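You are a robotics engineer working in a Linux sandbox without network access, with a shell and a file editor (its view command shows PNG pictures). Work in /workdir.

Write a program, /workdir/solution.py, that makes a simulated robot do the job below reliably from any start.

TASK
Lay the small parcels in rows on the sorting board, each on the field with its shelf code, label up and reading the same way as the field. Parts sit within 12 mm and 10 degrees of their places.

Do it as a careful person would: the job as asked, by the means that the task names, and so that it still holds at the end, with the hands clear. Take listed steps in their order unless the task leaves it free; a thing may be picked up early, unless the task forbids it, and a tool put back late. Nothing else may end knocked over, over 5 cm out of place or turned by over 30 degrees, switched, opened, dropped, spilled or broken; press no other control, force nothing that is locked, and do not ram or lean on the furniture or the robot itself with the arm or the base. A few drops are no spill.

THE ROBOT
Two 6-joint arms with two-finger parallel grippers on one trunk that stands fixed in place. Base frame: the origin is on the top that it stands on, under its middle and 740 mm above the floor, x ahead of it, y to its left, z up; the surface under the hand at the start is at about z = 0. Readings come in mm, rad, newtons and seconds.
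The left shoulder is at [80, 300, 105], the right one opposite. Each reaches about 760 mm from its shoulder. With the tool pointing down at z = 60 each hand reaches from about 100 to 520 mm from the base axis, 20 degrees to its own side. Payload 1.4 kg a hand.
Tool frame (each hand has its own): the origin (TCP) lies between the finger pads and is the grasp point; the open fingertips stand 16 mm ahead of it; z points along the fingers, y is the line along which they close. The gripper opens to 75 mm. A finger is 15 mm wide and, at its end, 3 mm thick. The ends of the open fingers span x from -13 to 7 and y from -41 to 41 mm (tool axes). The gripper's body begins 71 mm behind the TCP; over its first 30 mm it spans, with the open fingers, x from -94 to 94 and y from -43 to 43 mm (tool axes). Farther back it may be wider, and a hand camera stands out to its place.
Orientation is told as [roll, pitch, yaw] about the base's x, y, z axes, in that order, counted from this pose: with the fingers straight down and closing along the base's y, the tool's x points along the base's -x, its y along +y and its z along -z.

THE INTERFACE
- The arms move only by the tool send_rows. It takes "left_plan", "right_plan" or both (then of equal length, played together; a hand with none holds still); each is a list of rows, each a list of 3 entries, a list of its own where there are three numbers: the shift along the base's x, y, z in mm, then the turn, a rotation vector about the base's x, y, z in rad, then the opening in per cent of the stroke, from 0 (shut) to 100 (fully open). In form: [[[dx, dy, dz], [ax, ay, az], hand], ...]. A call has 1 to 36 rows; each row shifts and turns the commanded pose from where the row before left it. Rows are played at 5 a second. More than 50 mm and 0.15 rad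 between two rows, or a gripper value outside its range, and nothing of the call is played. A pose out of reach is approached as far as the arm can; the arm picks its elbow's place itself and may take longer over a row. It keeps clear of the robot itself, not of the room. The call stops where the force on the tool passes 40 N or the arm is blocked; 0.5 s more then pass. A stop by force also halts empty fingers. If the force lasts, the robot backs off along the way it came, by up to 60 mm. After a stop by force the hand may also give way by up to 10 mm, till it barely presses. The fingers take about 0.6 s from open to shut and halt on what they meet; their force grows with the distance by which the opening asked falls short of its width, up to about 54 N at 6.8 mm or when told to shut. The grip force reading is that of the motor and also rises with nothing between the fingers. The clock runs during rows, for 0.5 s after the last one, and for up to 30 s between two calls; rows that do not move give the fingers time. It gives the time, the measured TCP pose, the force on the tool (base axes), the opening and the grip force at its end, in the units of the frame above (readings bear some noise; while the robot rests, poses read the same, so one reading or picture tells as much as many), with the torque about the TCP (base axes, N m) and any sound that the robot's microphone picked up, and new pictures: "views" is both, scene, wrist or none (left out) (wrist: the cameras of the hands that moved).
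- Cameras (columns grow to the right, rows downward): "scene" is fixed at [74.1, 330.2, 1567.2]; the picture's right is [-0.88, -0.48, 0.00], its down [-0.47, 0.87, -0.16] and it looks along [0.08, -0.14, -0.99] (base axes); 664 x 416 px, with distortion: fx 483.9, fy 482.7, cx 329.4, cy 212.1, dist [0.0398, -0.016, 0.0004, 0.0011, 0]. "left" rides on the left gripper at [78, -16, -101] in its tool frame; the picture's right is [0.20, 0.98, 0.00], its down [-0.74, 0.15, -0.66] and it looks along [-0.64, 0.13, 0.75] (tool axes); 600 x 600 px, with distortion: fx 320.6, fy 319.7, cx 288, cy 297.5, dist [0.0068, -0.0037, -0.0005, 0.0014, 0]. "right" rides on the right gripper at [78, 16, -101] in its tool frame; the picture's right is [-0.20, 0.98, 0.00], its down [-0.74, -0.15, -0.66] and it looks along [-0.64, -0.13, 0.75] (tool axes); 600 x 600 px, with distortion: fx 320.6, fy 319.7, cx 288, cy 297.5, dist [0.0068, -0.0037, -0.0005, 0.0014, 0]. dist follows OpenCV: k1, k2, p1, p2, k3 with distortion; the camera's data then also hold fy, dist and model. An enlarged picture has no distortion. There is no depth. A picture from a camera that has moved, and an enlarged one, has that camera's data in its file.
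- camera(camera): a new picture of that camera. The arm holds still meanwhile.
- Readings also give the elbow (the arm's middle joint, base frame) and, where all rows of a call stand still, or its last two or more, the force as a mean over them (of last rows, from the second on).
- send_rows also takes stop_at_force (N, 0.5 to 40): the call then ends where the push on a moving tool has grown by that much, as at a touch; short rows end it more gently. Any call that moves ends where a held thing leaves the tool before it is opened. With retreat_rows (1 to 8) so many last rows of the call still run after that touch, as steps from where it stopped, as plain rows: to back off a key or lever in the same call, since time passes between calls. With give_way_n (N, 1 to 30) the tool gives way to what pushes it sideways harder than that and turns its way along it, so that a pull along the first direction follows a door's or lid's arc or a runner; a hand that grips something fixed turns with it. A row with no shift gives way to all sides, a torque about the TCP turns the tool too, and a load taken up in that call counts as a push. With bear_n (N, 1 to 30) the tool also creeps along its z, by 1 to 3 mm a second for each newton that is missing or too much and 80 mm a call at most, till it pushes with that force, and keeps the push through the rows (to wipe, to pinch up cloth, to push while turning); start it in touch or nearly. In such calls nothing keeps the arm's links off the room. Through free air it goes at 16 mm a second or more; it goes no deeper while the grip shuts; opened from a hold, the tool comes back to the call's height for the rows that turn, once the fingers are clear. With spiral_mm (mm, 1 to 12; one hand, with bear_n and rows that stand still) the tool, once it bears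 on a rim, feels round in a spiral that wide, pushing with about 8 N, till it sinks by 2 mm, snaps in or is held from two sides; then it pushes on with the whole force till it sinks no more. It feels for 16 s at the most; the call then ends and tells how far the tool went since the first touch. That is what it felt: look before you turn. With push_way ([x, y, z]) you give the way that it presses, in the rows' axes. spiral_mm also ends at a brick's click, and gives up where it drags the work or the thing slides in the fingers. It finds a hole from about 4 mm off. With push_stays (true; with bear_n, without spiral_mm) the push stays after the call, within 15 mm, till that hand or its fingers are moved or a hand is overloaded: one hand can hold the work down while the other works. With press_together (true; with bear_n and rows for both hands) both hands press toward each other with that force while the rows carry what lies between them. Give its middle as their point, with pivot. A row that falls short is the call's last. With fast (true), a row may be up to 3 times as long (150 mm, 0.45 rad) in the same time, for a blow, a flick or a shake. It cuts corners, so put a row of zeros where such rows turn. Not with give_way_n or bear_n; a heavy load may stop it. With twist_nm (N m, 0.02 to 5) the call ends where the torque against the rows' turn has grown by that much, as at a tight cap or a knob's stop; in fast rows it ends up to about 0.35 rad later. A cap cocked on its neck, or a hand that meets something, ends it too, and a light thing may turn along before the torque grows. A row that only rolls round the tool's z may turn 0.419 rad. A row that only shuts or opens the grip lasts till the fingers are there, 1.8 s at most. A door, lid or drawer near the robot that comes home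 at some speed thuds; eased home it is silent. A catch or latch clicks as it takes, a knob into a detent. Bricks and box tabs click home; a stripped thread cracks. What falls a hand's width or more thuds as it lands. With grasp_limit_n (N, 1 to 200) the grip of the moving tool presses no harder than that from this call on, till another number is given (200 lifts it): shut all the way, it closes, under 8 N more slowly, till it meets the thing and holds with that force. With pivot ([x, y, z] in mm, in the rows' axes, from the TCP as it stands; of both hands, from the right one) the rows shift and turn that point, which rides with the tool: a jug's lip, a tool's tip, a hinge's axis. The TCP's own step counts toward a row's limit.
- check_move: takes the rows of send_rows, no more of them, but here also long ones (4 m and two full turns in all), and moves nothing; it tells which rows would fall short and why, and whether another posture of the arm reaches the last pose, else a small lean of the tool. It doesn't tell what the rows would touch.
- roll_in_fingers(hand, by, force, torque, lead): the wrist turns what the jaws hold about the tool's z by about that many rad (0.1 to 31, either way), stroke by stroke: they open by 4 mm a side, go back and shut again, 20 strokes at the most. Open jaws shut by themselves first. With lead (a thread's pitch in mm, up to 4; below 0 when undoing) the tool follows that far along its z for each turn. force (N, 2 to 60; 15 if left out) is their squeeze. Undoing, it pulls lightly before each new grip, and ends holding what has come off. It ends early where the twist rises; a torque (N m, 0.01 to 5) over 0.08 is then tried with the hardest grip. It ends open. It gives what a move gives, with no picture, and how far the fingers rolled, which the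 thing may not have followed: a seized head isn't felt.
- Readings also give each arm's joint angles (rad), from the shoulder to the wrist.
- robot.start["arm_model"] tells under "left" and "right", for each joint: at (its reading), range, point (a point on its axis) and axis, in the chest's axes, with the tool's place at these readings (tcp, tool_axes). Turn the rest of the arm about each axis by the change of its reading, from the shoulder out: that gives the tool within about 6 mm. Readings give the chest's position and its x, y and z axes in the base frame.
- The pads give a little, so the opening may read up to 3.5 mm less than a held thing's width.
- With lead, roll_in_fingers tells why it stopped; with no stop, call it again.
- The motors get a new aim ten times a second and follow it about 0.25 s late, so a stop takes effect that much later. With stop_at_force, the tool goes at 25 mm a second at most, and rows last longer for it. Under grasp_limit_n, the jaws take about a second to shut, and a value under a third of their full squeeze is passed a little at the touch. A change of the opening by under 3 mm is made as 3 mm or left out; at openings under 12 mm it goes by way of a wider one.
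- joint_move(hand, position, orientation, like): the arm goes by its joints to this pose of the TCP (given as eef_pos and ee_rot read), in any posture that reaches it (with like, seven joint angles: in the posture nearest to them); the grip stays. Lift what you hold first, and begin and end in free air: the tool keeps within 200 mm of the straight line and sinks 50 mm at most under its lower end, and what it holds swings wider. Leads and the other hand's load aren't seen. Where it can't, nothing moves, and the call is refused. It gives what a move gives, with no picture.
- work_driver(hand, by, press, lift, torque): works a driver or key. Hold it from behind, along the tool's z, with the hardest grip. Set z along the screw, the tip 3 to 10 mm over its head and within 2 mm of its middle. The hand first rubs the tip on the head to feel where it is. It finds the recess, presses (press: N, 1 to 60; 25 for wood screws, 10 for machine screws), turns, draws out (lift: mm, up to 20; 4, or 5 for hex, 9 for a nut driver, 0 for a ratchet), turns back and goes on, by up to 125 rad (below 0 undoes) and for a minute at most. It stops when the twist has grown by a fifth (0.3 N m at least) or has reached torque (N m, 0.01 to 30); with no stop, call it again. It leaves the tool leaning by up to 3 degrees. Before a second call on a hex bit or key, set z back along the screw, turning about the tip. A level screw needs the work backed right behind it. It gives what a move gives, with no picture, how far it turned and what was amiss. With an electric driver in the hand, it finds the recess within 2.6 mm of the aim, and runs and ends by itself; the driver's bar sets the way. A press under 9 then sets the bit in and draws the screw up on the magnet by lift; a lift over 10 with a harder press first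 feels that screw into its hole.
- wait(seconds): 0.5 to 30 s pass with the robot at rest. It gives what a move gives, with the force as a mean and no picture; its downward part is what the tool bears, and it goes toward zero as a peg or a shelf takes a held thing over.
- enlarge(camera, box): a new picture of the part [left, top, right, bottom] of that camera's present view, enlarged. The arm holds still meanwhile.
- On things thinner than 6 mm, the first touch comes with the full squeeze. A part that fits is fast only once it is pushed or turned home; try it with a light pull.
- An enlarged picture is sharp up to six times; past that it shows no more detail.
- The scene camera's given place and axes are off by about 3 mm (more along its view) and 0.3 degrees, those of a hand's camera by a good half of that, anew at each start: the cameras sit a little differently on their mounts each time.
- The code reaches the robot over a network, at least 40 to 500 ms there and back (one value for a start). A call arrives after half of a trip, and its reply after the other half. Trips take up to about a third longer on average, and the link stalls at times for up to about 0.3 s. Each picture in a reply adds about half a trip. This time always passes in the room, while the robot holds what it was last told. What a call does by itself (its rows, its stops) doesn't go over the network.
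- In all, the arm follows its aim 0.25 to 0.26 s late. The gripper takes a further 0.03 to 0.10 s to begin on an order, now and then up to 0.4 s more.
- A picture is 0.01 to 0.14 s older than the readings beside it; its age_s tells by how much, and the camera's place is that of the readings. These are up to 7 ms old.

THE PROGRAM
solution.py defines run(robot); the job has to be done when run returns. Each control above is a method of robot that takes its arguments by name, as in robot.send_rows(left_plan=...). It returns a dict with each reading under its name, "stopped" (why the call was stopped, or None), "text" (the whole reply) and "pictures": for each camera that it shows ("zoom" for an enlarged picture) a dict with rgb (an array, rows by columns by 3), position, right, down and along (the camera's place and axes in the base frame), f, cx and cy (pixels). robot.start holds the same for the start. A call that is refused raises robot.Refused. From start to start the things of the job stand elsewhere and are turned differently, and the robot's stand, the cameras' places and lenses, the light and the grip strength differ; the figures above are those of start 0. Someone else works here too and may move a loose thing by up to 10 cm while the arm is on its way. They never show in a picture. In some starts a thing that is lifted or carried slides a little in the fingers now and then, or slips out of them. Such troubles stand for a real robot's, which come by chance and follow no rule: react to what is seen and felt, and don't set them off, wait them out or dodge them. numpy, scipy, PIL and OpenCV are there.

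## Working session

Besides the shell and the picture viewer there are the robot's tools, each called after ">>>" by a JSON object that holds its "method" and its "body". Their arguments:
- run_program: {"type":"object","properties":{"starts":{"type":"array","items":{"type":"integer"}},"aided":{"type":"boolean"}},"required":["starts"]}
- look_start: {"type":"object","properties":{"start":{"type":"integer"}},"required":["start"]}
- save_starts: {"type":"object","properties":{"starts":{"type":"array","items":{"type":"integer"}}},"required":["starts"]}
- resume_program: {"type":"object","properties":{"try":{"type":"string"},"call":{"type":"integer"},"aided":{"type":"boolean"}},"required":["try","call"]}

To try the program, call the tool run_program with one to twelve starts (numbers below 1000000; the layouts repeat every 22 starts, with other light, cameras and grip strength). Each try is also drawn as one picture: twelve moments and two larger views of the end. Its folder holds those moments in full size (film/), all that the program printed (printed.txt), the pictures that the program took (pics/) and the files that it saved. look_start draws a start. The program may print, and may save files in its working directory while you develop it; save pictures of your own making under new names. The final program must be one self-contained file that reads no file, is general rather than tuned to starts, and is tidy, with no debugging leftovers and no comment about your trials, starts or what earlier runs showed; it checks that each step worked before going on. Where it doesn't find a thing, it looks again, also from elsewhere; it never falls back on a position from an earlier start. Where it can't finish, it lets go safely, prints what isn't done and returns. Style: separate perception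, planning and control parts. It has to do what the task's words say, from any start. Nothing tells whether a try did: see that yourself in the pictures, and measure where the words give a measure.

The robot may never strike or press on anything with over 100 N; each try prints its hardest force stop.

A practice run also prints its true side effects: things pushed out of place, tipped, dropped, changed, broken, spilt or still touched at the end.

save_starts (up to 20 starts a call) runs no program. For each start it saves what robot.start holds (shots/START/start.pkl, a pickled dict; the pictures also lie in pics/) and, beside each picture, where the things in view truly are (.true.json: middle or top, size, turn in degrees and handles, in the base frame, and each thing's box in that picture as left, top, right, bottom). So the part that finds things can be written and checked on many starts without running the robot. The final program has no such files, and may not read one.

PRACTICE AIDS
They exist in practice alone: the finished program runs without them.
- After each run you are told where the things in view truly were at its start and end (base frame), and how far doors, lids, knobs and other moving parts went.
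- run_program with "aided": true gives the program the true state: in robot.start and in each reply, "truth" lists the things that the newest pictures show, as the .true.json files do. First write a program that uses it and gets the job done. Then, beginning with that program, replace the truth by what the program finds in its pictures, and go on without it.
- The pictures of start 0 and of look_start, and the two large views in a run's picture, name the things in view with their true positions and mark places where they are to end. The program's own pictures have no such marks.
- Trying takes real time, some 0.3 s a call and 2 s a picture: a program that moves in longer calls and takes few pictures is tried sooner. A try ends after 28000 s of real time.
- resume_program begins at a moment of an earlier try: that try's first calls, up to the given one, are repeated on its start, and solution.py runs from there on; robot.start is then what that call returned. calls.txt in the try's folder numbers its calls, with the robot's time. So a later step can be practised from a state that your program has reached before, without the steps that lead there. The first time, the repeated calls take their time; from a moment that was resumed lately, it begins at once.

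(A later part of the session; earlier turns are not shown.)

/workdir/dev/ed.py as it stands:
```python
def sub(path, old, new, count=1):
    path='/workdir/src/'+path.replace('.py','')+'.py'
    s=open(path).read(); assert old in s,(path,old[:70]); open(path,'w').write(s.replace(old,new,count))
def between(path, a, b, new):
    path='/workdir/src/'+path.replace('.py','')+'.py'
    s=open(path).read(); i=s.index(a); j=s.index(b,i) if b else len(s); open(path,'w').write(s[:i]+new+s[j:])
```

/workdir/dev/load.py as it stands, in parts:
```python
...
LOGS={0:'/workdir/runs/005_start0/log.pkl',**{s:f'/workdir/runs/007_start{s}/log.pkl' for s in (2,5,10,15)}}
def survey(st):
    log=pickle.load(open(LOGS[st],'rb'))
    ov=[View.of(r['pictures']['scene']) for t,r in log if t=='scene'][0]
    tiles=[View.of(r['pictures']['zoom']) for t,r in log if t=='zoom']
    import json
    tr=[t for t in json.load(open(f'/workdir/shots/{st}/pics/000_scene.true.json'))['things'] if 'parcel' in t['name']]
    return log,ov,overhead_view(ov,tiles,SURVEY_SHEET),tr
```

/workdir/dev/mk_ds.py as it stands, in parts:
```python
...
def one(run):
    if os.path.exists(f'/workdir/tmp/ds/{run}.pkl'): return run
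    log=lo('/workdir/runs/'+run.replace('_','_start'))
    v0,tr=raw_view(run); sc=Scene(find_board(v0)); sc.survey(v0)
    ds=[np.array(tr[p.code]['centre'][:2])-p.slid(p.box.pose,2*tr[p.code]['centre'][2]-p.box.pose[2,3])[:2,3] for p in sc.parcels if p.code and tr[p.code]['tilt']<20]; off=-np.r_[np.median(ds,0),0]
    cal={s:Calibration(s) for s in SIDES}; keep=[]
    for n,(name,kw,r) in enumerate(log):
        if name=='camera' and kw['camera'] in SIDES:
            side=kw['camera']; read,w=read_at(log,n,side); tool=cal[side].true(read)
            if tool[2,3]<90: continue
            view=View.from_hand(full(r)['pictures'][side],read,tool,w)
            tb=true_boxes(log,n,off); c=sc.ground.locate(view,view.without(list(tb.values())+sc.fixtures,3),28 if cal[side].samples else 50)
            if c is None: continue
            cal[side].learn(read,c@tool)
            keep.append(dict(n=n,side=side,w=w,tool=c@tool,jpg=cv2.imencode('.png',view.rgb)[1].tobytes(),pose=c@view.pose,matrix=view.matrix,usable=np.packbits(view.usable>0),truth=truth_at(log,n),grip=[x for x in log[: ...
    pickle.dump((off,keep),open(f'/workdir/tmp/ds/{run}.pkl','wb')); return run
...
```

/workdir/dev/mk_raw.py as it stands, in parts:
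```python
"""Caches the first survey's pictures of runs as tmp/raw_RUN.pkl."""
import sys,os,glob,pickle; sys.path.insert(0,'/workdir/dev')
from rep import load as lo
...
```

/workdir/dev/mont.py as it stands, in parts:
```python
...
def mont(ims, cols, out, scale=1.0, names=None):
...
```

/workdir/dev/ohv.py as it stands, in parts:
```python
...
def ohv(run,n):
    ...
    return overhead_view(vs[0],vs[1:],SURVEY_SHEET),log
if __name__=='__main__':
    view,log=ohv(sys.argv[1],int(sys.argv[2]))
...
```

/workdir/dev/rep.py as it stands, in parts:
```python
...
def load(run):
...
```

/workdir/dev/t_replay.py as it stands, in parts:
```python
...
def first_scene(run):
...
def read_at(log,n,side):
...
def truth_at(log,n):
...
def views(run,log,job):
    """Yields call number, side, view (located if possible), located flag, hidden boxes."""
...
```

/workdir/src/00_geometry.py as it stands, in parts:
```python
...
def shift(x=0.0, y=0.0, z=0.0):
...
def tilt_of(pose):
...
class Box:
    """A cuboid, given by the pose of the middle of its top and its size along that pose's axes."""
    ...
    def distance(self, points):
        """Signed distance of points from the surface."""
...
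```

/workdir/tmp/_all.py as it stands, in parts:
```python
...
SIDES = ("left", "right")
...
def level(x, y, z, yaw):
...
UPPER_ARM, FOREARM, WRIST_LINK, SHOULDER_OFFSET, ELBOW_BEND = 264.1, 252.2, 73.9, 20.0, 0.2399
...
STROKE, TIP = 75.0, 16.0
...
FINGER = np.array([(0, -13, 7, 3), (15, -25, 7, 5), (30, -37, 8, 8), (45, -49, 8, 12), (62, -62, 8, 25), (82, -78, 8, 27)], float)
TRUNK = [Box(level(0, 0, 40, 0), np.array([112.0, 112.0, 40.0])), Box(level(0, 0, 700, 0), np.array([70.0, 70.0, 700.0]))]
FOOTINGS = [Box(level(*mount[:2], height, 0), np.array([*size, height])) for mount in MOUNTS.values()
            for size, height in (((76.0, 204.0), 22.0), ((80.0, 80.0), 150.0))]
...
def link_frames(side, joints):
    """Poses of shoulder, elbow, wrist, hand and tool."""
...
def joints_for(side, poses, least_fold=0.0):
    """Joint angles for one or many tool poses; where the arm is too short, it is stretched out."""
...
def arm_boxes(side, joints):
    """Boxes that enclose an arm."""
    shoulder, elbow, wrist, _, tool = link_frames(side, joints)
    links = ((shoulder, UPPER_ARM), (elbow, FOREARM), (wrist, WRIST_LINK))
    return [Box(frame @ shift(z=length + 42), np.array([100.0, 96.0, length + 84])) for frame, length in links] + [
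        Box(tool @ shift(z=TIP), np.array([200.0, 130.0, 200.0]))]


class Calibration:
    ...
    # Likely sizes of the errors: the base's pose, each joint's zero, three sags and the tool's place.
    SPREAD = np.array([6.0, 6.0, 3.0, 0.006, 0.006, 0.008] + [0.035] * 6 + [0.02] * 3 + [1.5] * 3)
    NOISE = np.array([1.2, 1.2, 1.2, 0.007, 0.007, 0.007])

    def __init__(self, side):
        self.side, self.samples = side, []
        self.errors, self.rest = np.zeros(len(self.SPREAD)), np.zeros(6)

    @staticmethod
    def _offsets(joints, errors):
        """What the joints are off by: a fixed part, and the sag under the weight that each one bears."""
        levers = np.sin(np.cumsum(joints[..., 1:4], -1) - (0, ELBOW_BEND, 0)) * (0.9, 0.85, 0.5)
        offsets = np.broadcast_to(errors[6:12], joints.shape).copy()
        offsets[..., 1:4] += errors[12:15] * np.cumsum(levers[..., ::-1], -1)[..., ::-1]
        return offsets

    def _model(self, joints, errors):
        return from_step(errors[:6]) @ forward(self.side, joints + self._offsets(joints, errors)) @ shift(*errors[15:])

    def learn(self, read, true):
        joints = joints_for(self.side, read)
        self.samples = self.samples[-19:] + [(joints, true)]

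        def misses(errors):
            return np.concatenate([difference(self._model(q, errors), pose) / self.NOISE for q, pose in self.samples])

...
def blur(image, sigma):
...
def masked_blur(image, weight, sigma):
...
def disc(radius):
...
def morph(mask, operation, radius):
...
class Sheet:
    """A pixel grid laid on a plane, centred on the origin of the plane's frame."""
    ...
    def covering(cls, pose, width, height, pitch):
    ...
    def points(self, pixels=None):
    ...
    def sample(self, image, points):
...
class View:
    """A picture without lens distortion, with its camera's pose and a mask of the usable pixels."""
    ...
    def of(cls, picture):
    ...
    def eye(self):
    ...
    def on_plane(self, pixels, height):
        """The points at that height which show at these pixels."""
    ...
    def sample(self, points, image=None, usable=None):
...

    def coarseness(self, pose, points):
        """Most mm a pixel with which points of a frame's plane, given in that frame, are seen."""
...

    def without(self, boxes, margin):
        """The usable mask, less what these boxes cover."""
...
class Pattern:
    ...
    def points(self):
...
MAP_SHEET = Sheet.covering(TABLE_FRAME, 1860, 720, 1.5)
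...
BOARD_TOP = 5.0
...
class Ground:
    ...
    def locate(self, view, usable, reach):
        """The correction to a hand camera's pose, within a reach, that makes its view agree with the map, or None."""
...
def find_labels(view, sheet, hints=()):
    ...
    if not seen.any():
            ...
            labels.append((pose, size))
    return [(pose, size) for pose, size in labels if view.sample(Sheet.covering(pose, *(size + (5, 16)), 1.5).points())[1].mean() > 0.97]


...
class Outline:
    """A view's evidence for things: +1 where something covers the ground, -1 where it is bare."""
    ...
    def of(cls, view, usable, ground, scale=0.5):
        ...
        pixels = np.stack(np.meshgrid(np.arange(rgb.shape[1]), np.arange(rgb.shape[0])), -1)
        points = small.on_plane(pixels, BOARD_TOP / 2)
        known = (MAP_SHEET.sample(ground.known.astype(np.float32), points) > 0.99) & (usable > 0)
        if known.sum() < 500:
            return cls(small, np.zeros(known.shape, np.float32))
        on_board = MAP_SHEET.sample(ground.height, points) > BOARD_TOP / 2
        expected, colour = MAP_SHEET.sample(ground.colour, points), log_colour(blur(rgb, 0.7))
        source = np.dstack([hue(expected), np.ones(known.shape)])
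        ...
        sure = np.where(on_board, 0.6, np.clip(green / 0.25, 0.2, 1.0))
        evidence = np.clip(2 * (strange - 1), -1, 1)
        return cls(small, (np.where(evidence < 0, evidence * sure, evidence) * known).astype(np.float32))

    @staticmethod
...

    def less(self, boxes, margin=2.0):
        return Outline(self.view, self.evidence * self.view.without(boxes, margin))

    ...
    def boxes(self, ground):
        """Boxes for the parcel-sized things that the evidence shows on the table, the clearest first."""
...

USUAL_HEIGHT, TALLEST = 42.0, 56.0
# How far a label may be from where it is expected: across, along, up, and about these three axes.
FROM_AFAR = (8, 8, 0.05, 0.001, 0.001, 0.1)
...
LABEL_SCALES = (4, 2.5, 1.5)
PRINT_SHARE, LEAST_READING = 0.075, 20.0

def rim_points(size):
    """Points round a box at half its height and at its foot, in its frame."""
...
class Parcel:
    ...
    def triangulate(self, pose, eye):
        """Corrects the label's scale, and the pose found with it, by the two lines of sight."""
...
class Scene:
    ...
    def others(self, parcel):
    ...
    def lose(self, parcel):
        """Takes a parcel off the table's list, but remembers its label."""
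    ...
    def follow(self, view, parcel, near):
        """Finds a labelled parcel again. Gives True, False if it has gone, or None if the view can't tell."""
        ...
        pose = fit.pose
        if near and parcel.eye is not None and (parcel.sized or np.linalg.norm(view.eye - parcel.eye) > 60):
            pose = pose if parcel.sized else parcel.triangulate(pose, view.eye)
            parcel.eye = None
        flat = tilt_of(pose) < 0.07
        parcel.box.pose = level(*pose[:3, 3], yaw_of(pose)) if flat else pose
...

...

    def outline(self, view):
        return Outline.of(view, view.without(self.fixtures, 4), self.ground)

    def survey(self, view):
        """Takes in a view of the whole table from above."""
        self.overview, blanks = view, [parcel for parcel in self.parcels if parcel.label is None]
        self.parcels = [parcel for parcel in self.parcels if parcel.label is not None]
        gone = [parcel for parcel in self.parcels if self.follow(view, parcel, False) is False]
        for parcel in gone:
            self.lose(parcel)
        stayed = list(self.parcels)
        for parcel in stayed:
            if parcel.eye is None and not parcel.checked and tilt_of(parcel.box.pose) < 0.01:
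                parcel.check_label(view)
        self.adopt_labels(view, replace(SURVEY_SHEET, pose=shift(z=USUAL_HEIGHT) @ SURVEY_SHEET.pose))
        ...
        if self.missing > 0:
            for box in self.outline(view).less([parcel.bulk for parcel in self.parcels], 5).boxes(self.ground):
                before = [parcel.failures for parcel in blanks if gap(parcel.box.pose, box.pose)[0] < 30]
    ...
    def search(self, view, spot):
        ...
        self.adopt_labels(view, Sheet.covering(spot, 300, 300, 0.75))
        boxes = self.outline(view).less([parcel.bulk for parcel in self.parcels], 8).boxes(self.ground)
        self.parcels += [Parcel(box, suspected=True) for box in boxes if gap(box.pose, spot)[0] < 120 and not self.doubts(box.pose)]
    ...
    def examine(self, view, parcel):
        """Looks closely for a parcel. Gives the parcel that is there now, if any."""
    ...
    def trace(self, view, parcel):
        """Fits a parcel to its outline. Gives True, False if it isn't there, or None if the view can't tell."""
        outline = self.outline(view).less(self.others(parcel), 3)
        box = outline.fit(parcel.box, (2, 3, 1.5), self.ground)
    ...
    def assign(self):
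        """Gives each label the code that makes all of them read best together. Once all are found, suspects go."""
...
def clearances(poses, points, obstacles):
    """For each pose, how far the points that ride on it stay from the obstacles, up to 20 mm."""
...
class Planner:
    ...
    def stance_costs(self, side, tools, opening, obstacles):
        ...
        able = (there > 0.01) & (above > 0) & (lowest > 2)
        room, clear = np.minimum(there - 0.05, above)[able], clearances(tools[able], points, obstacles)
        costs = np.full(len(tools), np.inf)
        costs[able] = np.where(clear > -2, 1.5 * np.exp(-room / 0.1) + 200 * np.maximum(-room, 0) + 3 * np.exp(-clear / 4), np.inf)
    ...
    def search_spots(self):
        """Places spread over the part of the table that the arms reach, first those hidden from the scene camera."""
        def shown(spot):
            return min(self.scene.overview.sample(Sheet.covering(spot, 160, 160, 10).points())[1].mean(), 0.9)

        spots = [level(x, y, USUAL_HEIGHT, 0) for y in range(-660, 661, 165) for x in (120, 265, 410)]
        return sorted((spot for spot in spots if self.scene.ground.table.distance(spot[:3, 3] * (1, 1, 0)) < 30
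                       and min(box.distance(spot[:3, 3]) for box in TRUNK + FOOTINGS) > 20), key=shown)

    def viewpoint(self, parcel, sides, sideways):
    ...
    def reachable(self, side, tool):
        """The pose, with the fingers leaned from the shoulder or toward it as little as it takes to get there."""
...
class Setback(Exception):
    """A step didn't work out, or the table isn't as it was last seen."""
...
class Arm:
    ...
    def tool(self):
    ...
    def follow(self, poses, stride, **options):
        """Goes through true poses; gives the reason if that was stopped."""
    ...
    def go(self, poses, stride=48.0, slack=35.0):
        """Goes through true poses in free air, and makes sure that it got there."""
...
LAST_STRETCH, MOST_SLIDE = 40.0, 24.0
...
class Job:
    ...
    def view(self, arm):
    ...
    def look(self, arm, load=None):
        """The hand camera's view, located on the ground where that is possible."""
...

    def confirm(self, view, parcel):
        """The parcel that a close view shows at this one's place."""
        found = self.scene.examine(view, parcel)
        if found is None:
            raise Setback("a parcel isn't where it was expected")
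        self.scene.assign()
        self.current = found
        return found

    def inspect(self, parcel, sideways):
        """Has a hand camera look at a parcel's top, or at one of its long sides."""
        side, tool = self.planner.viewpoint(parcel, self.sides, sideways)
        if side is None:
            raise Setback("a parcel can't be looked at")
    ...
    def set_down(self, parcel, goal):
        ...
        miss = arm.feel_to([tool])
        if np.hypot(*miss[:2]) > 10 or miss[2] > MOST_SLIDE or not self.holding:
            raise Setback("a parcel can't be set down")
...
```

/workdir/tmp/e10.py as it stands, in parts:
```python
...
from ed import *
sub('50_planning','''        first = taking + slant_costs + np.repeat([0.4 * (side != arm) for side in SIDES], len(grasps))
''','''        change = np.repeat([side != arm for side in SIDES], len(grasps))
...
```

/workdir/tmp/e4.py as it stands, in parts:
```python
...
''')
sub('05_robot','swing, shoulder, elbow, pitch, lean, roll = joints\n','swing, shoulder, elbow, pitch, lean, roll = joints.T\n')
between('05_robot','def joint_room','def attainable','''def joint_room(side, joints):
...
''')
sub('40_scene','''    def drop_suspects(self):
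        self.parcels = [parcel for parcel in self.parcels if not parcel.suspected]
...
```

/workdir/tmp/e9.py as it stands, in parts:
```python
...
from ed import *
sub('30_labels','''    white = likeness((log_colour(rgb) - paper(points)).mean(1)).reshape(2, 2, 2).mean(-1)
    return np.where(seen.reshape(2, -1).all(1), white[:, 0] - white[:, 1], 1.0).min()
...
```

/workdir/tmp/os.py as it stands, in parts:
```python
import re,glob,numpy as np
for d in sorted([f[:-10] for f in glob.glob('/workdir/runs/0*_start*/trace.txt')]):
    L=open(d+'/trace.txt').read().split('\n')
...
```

View /workdir/tmp/a.png

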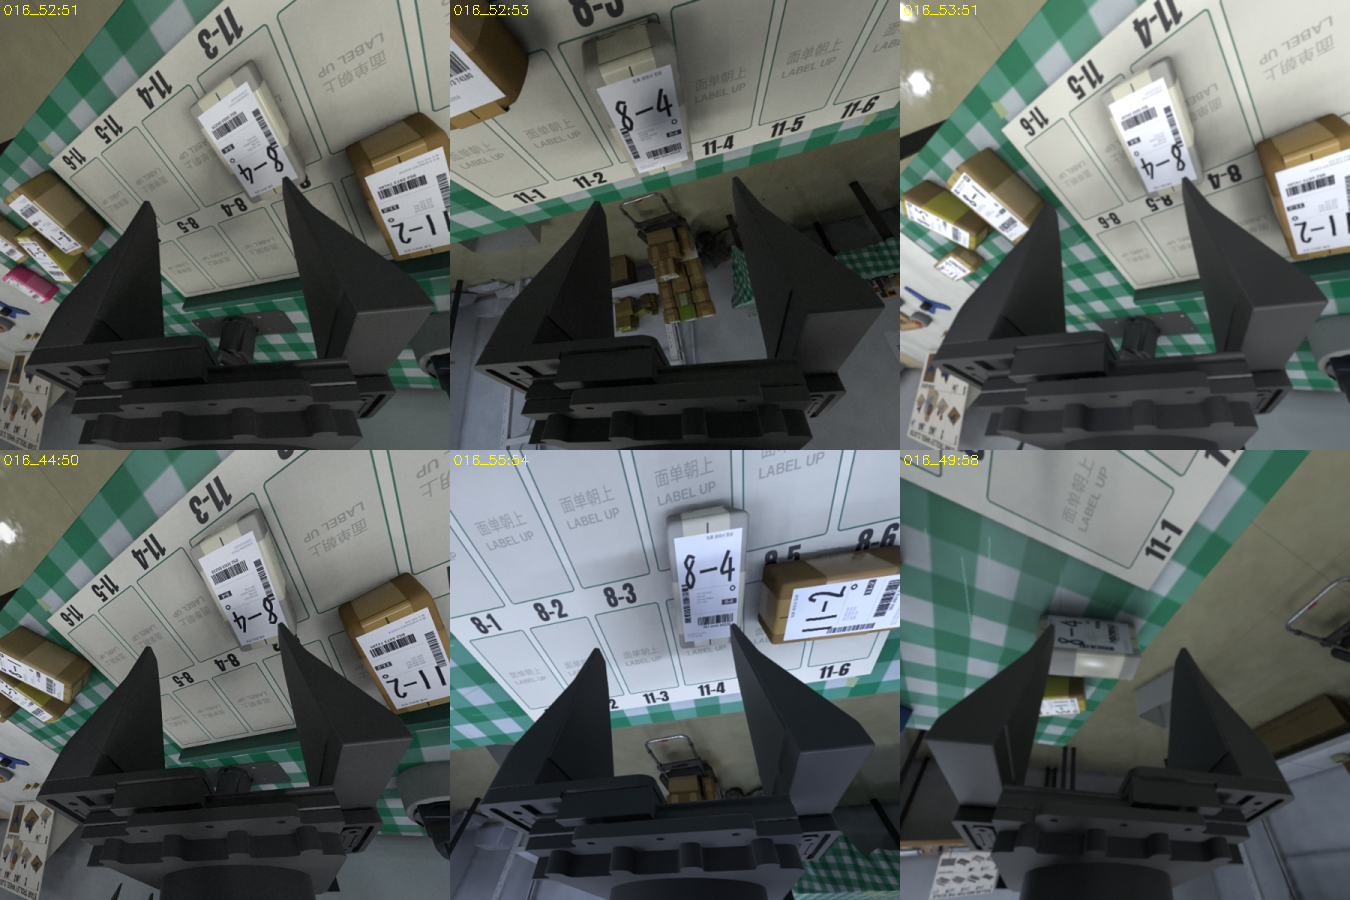

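```bash
cd /workdir; cp -r src tmp/src_016; cat > tmp/e1.py <<'E'
import sys; sys.path.insert(0,'/workdir/dev')
from ed import *
sub('40_scene','PRINT_SHARE, LEAST_READING = 0.075, 20.0','PRINT_SHARE, LEAST_READING = 0.04, 20.0')
# hidden blanks stay
sub('40_scene','''        self.overview, blanks = view, [parcel for parcel in self.parcels if parcel.label is None]
        self.parcels = [parcel for parcel in self.parcels if parcel.label is not None]
        gone = [parcel for parcel in self.parcels if self.follow(view, parcel, False) is False]
        for parcel in gone:
            self.lose(parcel)
        stayed = list(self.parcels)
        for parcel in stayed:
            if parcel.eye is None and not parcel.checked and tilt_of(parcel.box.pose) < 0.01:
''','''        self.overview = view
        blanks = [parcel for parcel in self.parcels if parcel.label is None and view.share(parcel.box.pose, parcel.box.size[:2]) > 0.7]
        gone = [parcel for parcel in self.parcels if parcel.label is not None and self.follow(view, parcel, False) is False]
        for parcel in blanks + gone:
            self.lose(parcel)
        stayed = list(self.parcels)
        for parcel in stayed:
            if parcel.label is not None and parcel.eye is None and not parcel.checked and tilt_of(parcel.box.pose) < 0.01:
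''')
sub('10_views','''    def coarseness(self''','''    def share(self, pose, size):
        """How much of a rectangle in a frame's plane shows."""
        return self.sample(Sheet.covering(pose, *size, 1.5).points())[1].mean()

    def coarseness(self''')
sub('30_labels','if view.sample(Sheet.covering(pose, *(size + (5, 16)), 1.5).points())[1].mean() > 0.97]','if view.share(pose, size + (5, 16)) > 0.97]')
sub('50_planning','''        def shown(spot):
            return min(self.scene.overview.sample(Sheet.covering(spot, 160, 160, 10).points())[1].mean(), 0.9)

''','')
sub('50_planning','''                       and min(box.distance(spot[:3, 3]) for box in TRUNK + FOOTINGS) > 20), key=shown)''','''                       and min(box.distance(spot[:3, 3]) for box in TRUNK + FOOTINGS) > 20),
                      key=lambda spot: min(self.scene.overview.share(spot, (160, 160)), 0.9))''')
# wrist motor
sub('05_robot','''TRUNK = [Box''','''# The motor that stands out from the wrist link, in that link's frame.
WRIST_MOTOR = Box(shift(x=-60, z=WRIST_LINK + 30), np.array([100.0, 60.0, 60.0]))
TRUNK = [Box''')
sub('05_robot','''    return [Box(frame @ shift(z=length + 42), np.array([100.0, 96.0, length + 84])) for frame, length in links] + [
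        Box(tool @ shift(z=TIP), np.array([200.0, 130.0, 200.0]))]''','''    return [Box(frame @ shift(z=length + 42), np.array([100.0, 96.0, length + 84])) for frame, length in links] + [
        Box(tool @ shift(z=TIP), np.array([200.0, 130.0, 200.0])), Box(wrist @ WRIST_MOTOR.pose, WRIST_MOTOR.size + 24)]''')
sub('50_planning','''        room, clear = np.minimum(there - 0.05, above)[able], clearances(tools[able], points, obstacles)
''','''        motors = link_frames(side, joints_for(side, tools[able]))[2] @ WRIST_MOTOR.pose
        clear = np.minimum(clearances(tools[able], points, obstacles), clearances(motors, rim_points(WRIST_MOTOR.size), obstacles))
        room = np.minimum(there - 0.05, above)[able]
''')
# set-down: only a slide along the fingers explains an early touch
sub('70_job','miss[2] > MOST_SLIDE or','miss[2] > MOST_SLIDE * -tool[2, 2] or')
# second view
sub('40_scene','''        if near and parcel.eye is not None and (parcel.sized or np.linalg.norm(view.eye - parcel.eye) > 60):
            pose = pose if parcel.sized else parcel.triangulate(pose, view.eye)
            parcel.eye = None
''','''        if parcel.eye is not None:
            measured = near and (parcel.sized or np.linalg.norm(view.eye - parcel.eye) > LEAST_BASELINE)
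            pose = parcel.triangulate(pose, view.eye) if measured and not parcel.sized else pose
            parcel.eye = None if measured else view.eye.copy()
''')
sub('40_scene','USUAL_HEIGHT, TALLEST = 42.0, 56.0','USUAL_HEIGHT, TALLEST = 42.0, 56.0\nLEAST_BASELINE = 60.0')
between('70_job','    def confirm(self, view, parcel):','    def inspect(','''    def confirm(self, view, parcel):
        """The parcel that a close view shows at this one's place. A view from higher up tells a new one's height."""
        arm, found = self.arms[self.working], self.scene.examine(view, parcel)
        if found is not None and found.eye is not None:
            arm.go([self.planner.reachable(arm.side, shift(z=1.5 * LEAST_BASELINE) @ arm.tool)])
            found = self.scene.examine(self.look(arm), found)
        if found is None:
            raise Setback("a parcel isn't where it was expected")
        self.scene.assign()
        self.current = found
        return found

''')
E
python3 tmp/e1.py; cat src/00_geometry.py | sed -n 85,122p; cat dev/mk_raw.py; ls -la tmp/*.pkl tmp/raw* 2>/dev/null | head -30
```

```text
    """Distance and angle between two poses."""
    step = difference(a, b)
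    return np.linalg.norm(step[:3]), np.linalg.norm(step[3:])


def yaw_of(pose):
    return np.arctan2(pose[1, 0] - pose[0, 1], pose[0, 0] + pose[1, 1])


def tilt_of(pose):
    return np.arccos(np.clip(pose[2, 2], -1, 1))


def wrap(angle, period=2 * np.pi):
    return (angle + period / 2) % period - period / 2


CORNERS = np.array(list(itertools.product((-0.5, 0.5), (-0.5, 0.5), (-1.0, 0.0))))
EDGES = [(a, b) for a, b in itertools.combinations(range(8), 2) if a ^ b in (1, 2, 4)]


@dataclass(eq=False)
class Box:
    """A cuboid, given by the pose of the middle of its top and its size along that pose's axes."""
    pose: np.ndarray
    size: np.ndarray

    def corners(self, margin=0.0):
        return apply(self.pose @ shift(z=margin), CORNERS * (self.size + 2 * margin))

    def distance(self, points):
        """Signed distance of points from the surface."""
        local = apply(inverse(self.pose), points)
        local[..., 2] += self.size[2] / 2
        excess = np.abs(local) - self.size / 2
        return np.linalg.norm(np.maximum(excess, 0), axis=-1) + np.minimum(excess.max(-1), 0)


"""Caches the first survey's pictures of runs as tmp/raw_RUN.pkl."""
import sys,os,glob,pickle; sys.path.insert(0,'/workdir/dev')
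from rep import load as lo
for d in sorted(sum((glob.glob(f'/workdir/runs/{r}_start*') for r in sys.argv[1:]),[])):
    run=os.path.basename(d).replace('_start','_'); log=lo(d)
    i=next(n for n,e in enumerate(log) if e[0]=='camera'); j=i+1
    while log[j][0]=='enlarge': j+=1
    pickle.dump((log[0],log[i-1],log[i:j]),open(f'/workdir/tmp/raw_{run}.pkl','wb')); print(run,i,j)
-rw-r--r-- 1 agent agent      8316 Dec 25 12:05 tmp/cals.pkl
-rw-r--r-- 1 agent agent 583528269 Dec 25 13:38 tmp/cand.pkl
-rw-r--r-- 1 agent agent   1923854 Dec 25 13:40 tmp/cand2.pkl
-rw-r--r-- 1 agent agent  74910507 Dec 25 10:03 tmp/close008.pkl
-rw-r--r-- 1 agent agent    394600 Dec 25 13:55 tmp/find.pkl
-rw-r--r-- 1 agent agent    180956 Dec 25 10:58 tmp/guard.pkl
-rw-r--r-- 1 agent agent     79612 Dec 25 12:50 tmp/guard2.pkl
-rw-r--r-- 1 agent agent     55079 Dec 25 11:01 tmp/guard_real.pkl
-rw-r--r-- 1 agent agent     15914 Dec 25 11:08 tmp/lab_009_1.pkl
-rw-r--r-- 1 agent agent     14894 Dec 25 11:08 tmp/lab_009_10.pkl
-rw-r--r-- 1 agent agent     25244 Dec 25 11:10 tmp/lab_009_11.pkl
-rw-r--r-- 1 agent agent     13428 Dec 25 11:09 tmp/lab_009_12.pkl
-rw-r--r-- 1 agent agent     18253 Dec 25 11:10 tmp/lab_009_15.pkl
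-rw-r--r-- 1 agent agent     14743 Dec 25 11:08 tmp/lab_009_2.pkl
-rw-r--r-- 1 agent agent     16515 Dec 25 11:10 tmp/lab_009_22.pkl
-rw-r--r-- 1 agent agent     14333 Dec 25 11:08 tmp/lab_009_5.pkl
-rw-r--r-- 1 agent agent   9523715 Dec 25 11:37 tmp/ohv_008_0.pkl
-rw-r--r-- 1 agent agent   9523715 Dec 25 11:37 tmp/ohv_009_1.pkl
-rw-r--r-- 1 agent agent   9523715 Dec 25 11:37 tmp/ohv_009_10.pkl
-rw-r--r-- 1 agent agent   9523715 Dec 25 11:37 tmp/ohv_009_11.pkl
-rw-r--r-- 1 agent agent   9523715 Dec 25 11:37 tmp/ohv_009_12.pkl
-rw-r--r-- 1 agent agent   9523715 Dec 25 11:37 tmp/ohv_009_15.pkl
-rw-r--r-- 1 agent agent   9523715 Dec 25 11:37 tmp/ohv_009_2.pkl
-rw-r--r-- 1 agent agent   9523715 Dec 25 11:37 tmp/ohv_009_22.pkl
-rw-r--r-- 1 agent agent   9523715 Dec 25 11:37 tmp/ohv_009_5.pkl
-rw-r--r-- 1 agent agent   9523715 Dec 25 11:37 tmp/ohv_011_13.pkl
-rw-r--r-- 1 agent agent   9523715 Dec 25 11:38 tmp/ohv_011_14.pkl
-rw-r--r-- 1 agent agent   9523715 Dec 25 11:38 tmp/ohv_011_16.pkl
-rw-r--r-- 1 agent agent   9523715 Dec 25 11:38 tmp/ohv_011_17.pkl
-rw-r--r-- 1 agent agent   9523715 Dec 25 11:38 tmp/ohv_011_18.pkl
```

```bash
cd /workdir; cat > dev/mk_ev.py <<'E'
"""Caches located hand views and overhead views with the ground and true boxes: tmp/ev_RUN.pkl"""
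import sys,os,glob,pickle,re; sys.path.insert(0,'/workdir/dev')
from ohv import *
def boxes_at(log,n,off):
    out={}
    for k,t in truth_at(log,n).items():
        c=np.array(t['centre'])+off; w,l,h=t['size']; tl=t['tilt']
        flat=min(tl,180-tl)<12
        out[k]=(Box(level(c[0],c[1],c[2]+h/2,np.radians(t['yaw'])),np.array([w,l,h],float)) if flat else Box(level(c[0],c[1],c[2]+32,0),np.array([120,120,64.])),tl)
    return out
def make(run,every=12,must=()):
    log,job=first_scene(run); sc=job.scene
    tr=truth_at(log,14); off=np.median([p.box.pose[:3,3]-tr[p.code]['centre'] for p in sc.parcels if p.code in tr],0)*(1,1,0)
    trace=open('/workdir/runs/'+run.replace('_','_start')+'/trace.txt').read()
    located={int(m) for m in re.findall(r"\[(\d+)\]    located",trace)}; outl={int(m) for m in re.findall(r"\[(\d+)\]      outline",trace)}
    items=[]; k=0
    for n,arm,read,tool,view in views(run,log,job):
        if n not in located: continue
        k+=1
        if not (k<3 or k%every==0 or n in outl or n in must): continue
        bs=boxes_at(log,n,off)
        c=sc.ground.locate(view,view.without([b for b,_ in bs.values()]+sc.fixtures,5),50)
        if c is None: continue
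        arm.calibration.learn(read,c@tool); view.pose=c@view.pose
        if arm.width<70 and log[n-1][2][arm.side+'_grip_force']>10: continue
        items.append((n,(view.rgb,view.pose,view.matrix,view.usable),{k:(b.pose,b.size,t) for k,(b,t) in bs.items()}))
    surveys=[int(m) for m in re.findall(r"\[(\d+)\] survey",trace)]
    for n in surveys[1:][:8]:
        view,_=ohv(run,n)
        view.usable=view.without(TRUNK+[b for s in SIDES for b in arm_boxes(s,joints_for(s,read_at(log,n,s)[0]))],0)
        items.append((n,(view.rgb,view.pose,view.matrix,view.usable),{k:(b.pose,b.size,t) for k,(b,t) in boxes_at(log,n,off).items()}))
    pickle.dump((sc.ground,sc.fixtures,items),open(f'/workdir/tmp/ev_{run}.pkl','wb')); print(run,len(items),flush=True)
if __name__=='__main__':
    for run in sys.argv[1:]: make(run,5)
E
rm -f tmp/cand.pkl; (python3 dev/mk_ev.py 016_49 016_44 016_45 016_46 016_48 016_50 016_51 014_23 014_24 > tmp/l1.txt 2>&1 &) ; timeout 560 python3 dev/mk_ev.py 016_52 016_53 016_54 016_55 016_56 015_47 014_149 014_27 014_28 > tmp/l2.txt 2>&1; cat tmp/l1.txt tmp/l2.txt
```

```text
016_49 62
016_44 16
016_45 23
016_46 17
016_48 17
016_50 19
016_51 19
016_52 18
016_53 20
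016_54 16
016_55 21
016_56 17
015_47 18
014_149 22
014_27 15
014_28 15
```

```bash
cd /workdir; sleep 45; cat tmp/l1.txt; cat > tmp/e2.py <<'E'
import sys; sys.path.insert(0,'/workdir/dev')
from ed import *
sub('35_outlines','''        evidence = np.clip(2 * (strange - 1), -1, 1)
''','''        evidence = np.clip(2 * (strange - 1), -1, 1)
        evidence[cls._unlike(colour.mean(-1), expected.mean(-1), known & on_board) & (evidence < 0.7)] = 0.7
''')
sub('35_outlines','''    def less(self''','''    @staticmethod
    def _unlike(seen, expected, area):
        """Finds things as pale as the board: by edges that it hasn't, by its print missing, and by what lies between these."""
        area = morph(area, cv2.MORPH_ERODE, 2)
        seen, expected = (cv2.morphologyEx(image, cv2.MORPH_GRADIENT, disc(1)) for image in (seen, expected))
        grain = 0.03 + 2 * np.median(seen[area]) if area.any() else 0.0
        marks = (seen > grain + 2 * cv2.dilate(expected, disc(2))) | (expected > 0.05 + 3 * cv2.dilate(seen, disc(2)))
        return morph(morph(marks & area, cv2.MORPH_CLOSE, 12), cv2.MORPH_ERODE, 2) & area

    def less(self''')
between('40_scene','    def outline(self, view):','    def survey','''    def outline(self, view, boxes, margin):
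        """A view's evidence for things other than these boxes."""
        return Outline.of(view, view.without(self.fixtures, 4) & view.without(boxes, margin), self.ground)

''')
sub('40_scene','self.outline(view).less([parcel.bulk for parcel in self.parcels], 5)','self.outline(view, [parcel.bulk for parcel in self.parcels], 5)')
sub('40_scene','self.outline(view).less([parcel.bulk for parcel in self.parcels], 8)','self.outline(view, [parcel.bulk for parcel in self.parcels], 8)')
sub('40_scene','self.outline(view).less(self.others(parcel), 3)','self.outline(view, self.others(parcel), 3)')
E
python3 tmp/e2.py; cat > dev/t_ev.py <<'E'
import sys; sys.path.insert(0,'/workdir/dev')
from load import *
def items(run):
    ground,fix,its=pickle.load(open(f'/workdir/tmp/ev_{run}.pkl','rb'))
    for n,v,bs in its:
        yield ground,fix,n,View(*v),{k:(Box(p,s),t) for k,(p,s,t) in bs.items()}
def picture(ground,fix,view,boxes,margin=3):
    o=Outline.of(view,view.without(fix,4)&view.without(boxes,margin),ground)
    e=o.evidence; ev=np.dstack([128+127*e,128-60*np.abs(e),128-127*e]).astype(np.uint8); rgb=o.view.rgb
    if view.eye[2]>600:
        sh=Sheet.covering(level(310,200,20,-np.pi/2),500,500,500/300); rgb=o.view.sample(sh.points())[0]; ev=o.view.sample(sh.points(),ev)[0]
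    return np.hstack([rgb,ev])[...,::-1]
if __name__=='__main__':
    ims=[];names=[]
    for a in sys.argv[1:]:
        run,ns=a.split(':'); ns=list(map(int,ns.split(',')))
        for ground,fix,n,view,bs in items(run):
            if n in ns:
                ims.append(picture(ground,fix,view,[b for k,(b,t) in bs.items() if t<20 and k!='8-4'])); names.append(f'{run}:{n}')
    mont(ims,2,'/workdir/tmp/a.png',1.1,names)
E
python3 - <<'E'
import sys; sys.path.insert(0,'/workdir/dev')
from t_ev import *
print([n for _,_,n,_,_ in items('016_49')])
E
python3 dev/t_ev.py 016_49:79,91,125,140,196 016_52:51 016_55:54 016_53:51
```

```text
016_49 62
016_44 16
016_45 23
016_46 17
016_48 17
016_50 19
016_51 19
014_23 20
014_24 17
[29, 31, 58, 79, 106, 110, 112, 125, 127, 140, 142, 154, 156, 168, 170, 182, 184, 212, 216, 243, 253, 262, 264, 267, 269, 274, 283, 300, 336, 347, 372, 400, 425, 451, 480, 511, 529, 555, 579, 602, 679, 724, 759, 839, 895, 1018, 1108, 1197, 1207, 1214, 1216, 1219, 1226, 1233, 26, 43, 55, 91, 103, 197, 209, 228]
```

View /workdir/tmp/a.png

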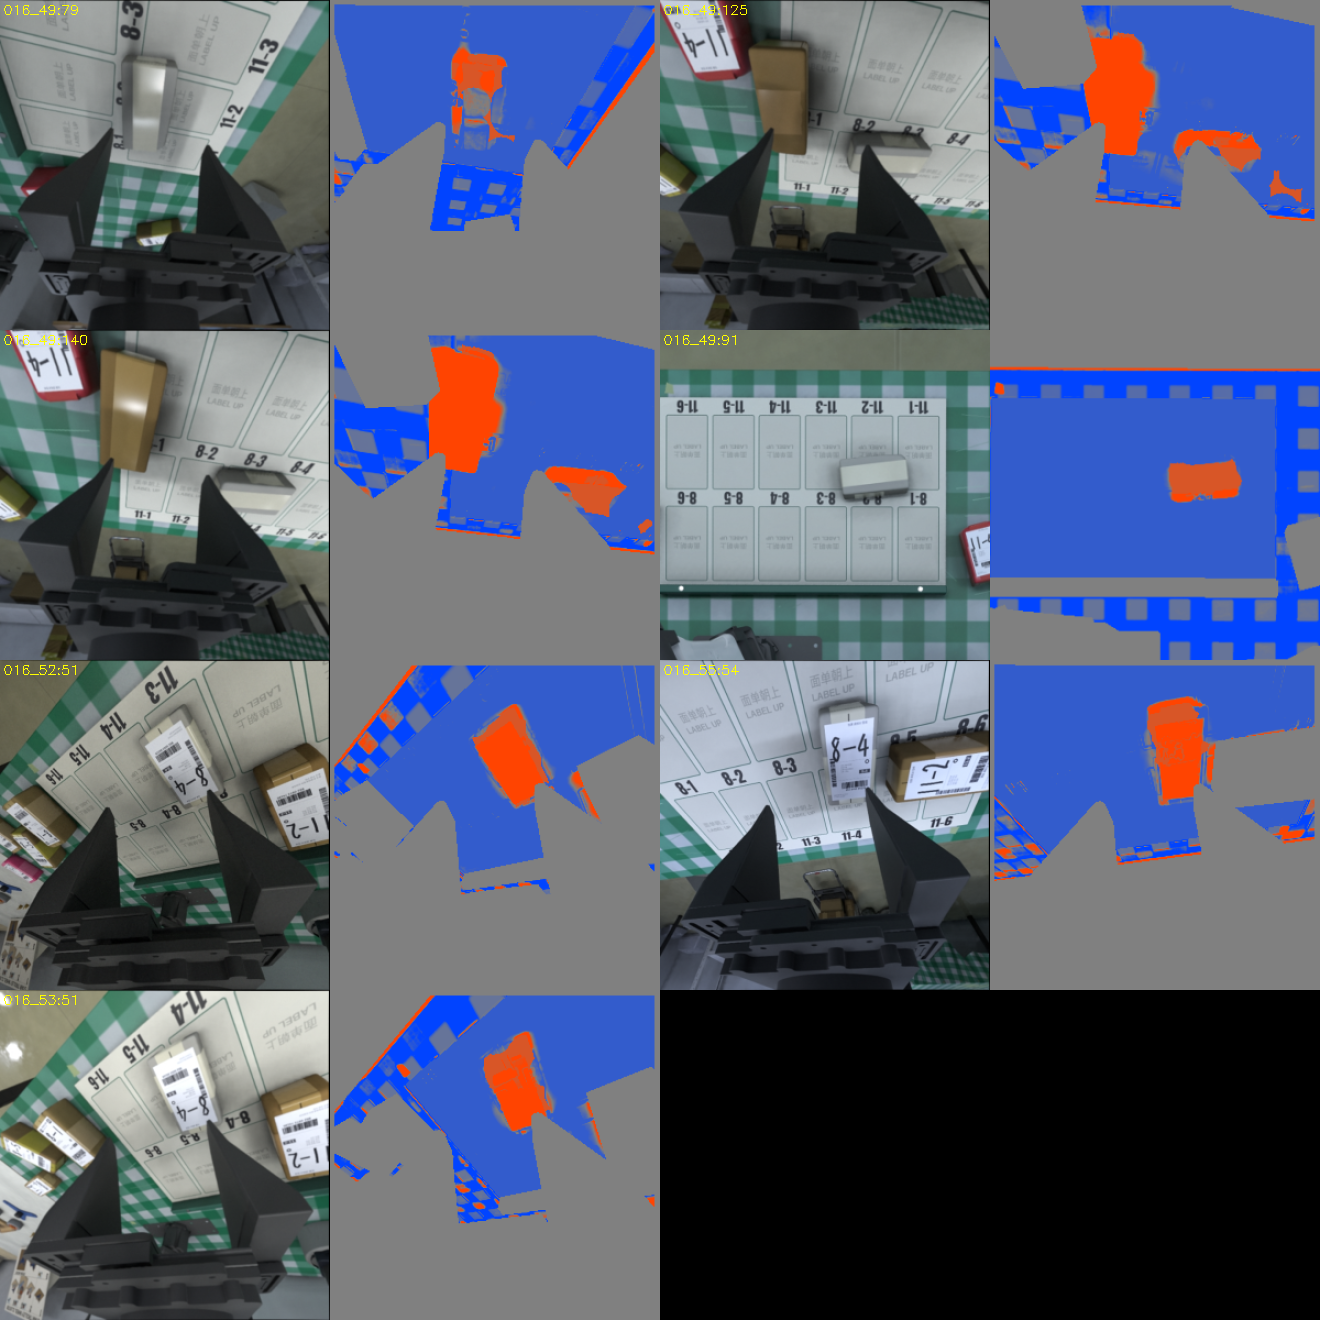

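```bash
cd /workdir; cat > tmp/e3.py <<'E'
import sys; sys.path.insert(0,'/workdir/dev')
from ed import *
between('35_outlines','        area = morph(area, cv2.MORPH_ERODE, 2)','    def less','''        seen, expected = (masked_blur(image, area, 1.2) - masked_blur(image, area, 3.0) for image in (seen, expected))
        marks = blur((seen - expected) ** 2 - 0.7 * (seen ** 2 + expected ** 2), 1.0) > 0.004 ** 2
        return morph(morph(marks & morph(area, cv2.MORPH_ERODE, 3), cv2.MORPH_CLOSE, 12), cv2.MORPH_ERODE, 4) & area

''')
E
python3 tmp/e3.py;python3 dev/t_ev.py 016_49:79,91,125,140,182 016_52:51 016_55:54 016_53:51
```

```text
(no output)
```

View /workdir/tmp/a.png

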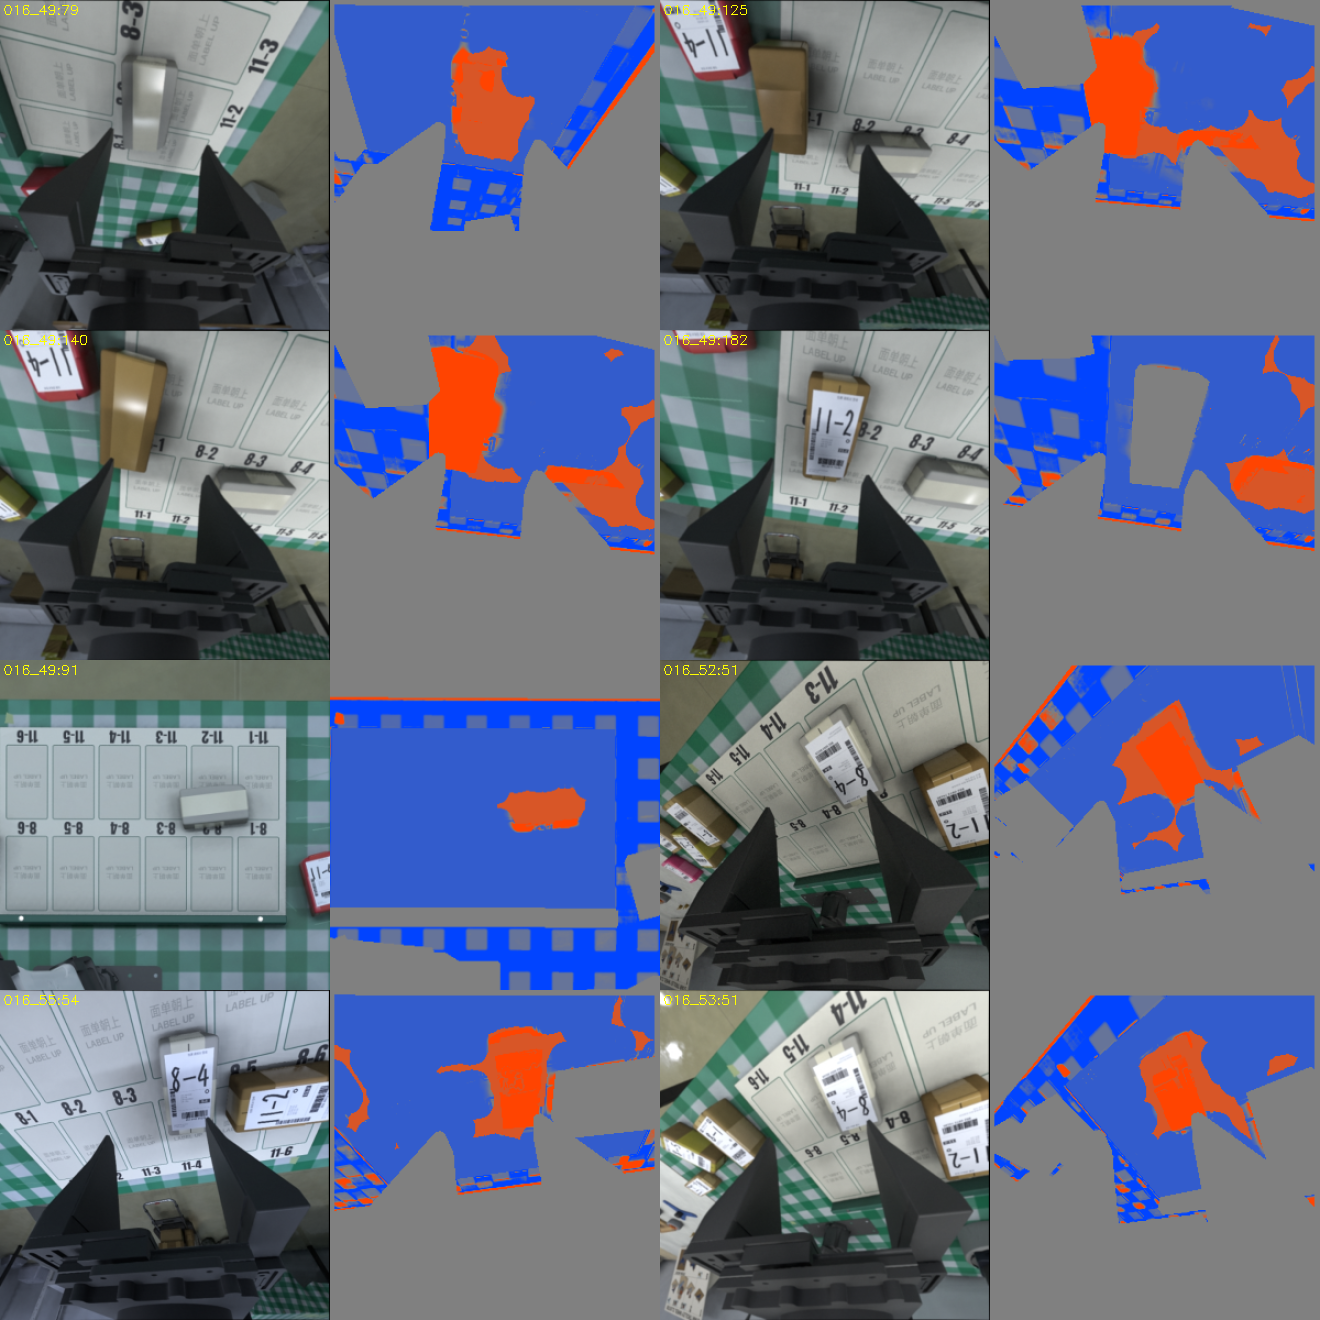

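```bash
cd /workdir; cat > tmp/e4.py <<'E'
import sys; sys.path.insert(0,'/workdir/dev')
from ed import *
sub('35_outlines','''        points = small.on_plane(pixels, BOARD_TOP / 2)
''','''        on_board = MAP_SHEET.sample(ground.height, small.on_plane(pixels, BOARD_TOP)) > BOARD_TOP / 2
        points = small.on_plane(pixels, BOARD_TOP * on_board[..., None])
''')
sub('35_outlines','''        on_board = MAP_SHEET.sample(ground.height, points) > BOARD_TOP / 2
''','')
E
python3 tmp/e4.py; cat > tmp/mk_un.py <<'E'
import sys,glob; sys.path.insert(0,'/workdir/dev')
from t_ev import *
out=[]
for f in sorted(glob.glob('/workdir/tmp/ev_*.pkl')):
    run=f[16:-4]
    for ground,fix,n,view,bs in items(run):
        if run=='016_49':
            b,t=bs['8-4']
            if n>=79:
                c=(340.,121.,5) if n<119 else (341,167,5) if n<135 else None
                if c is None: continue
                bs['8-4']=(Box(level(c[0],c[1],41,np.radians(5)),np.array([54,100,36.])),180)
        got={}
        def grab(seen,expected,area): got.update(s=seen,e=expected,a=area); return np.zeros_like(area)
        Outline._unlike=staticmethod(grab)
        grey=[k for k in ('8-4','11-6') if k in bs]
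        o=Outline.of(view,view.without(fix,4)&view.without([b for k,(b,t) in bs.items() if k not in grey and b.size[0]<100],6),ground)
        if not got or got['a'].sum()<3000: continue
        v=View(o.view.rgb,o.view.pose,o.view.matrix)
        near=v.without([b for k,(b,t) in bs.items()],5)==0
        inside=(v.without([bs[k][0] for k in grey if bs[k][0].size[0]<100],-3)==0)&got['a']
        ys,xs=np.nonzero(got['a']); w=np.s_[ys.min():ys.max()+1,xs.min():xs.max()+1]
        out.append((run,n,view.eye[2]>600,got['s'][w],got['e'][w],got['a'][w],near[w],inside[w],o.evidence[w],o.view.rgb[w]))
pickle.dump(out,open('/workdir/tmp/un.pkl','wb')); print(len(out),sum(o[2] for o in out))
E
python3 tmp/mk_un.py; grep -n "true 8-4" runs/016_start49/trace.txt | awk -F'true' '{print $2}' | uniq -c | head
```

```text
279 36
      8  8-4 [428.0, -61.0, 27.0] y-122.0 t90
      1  8-4 [351.0, 120.0, 32.0] y0.0 t157
```

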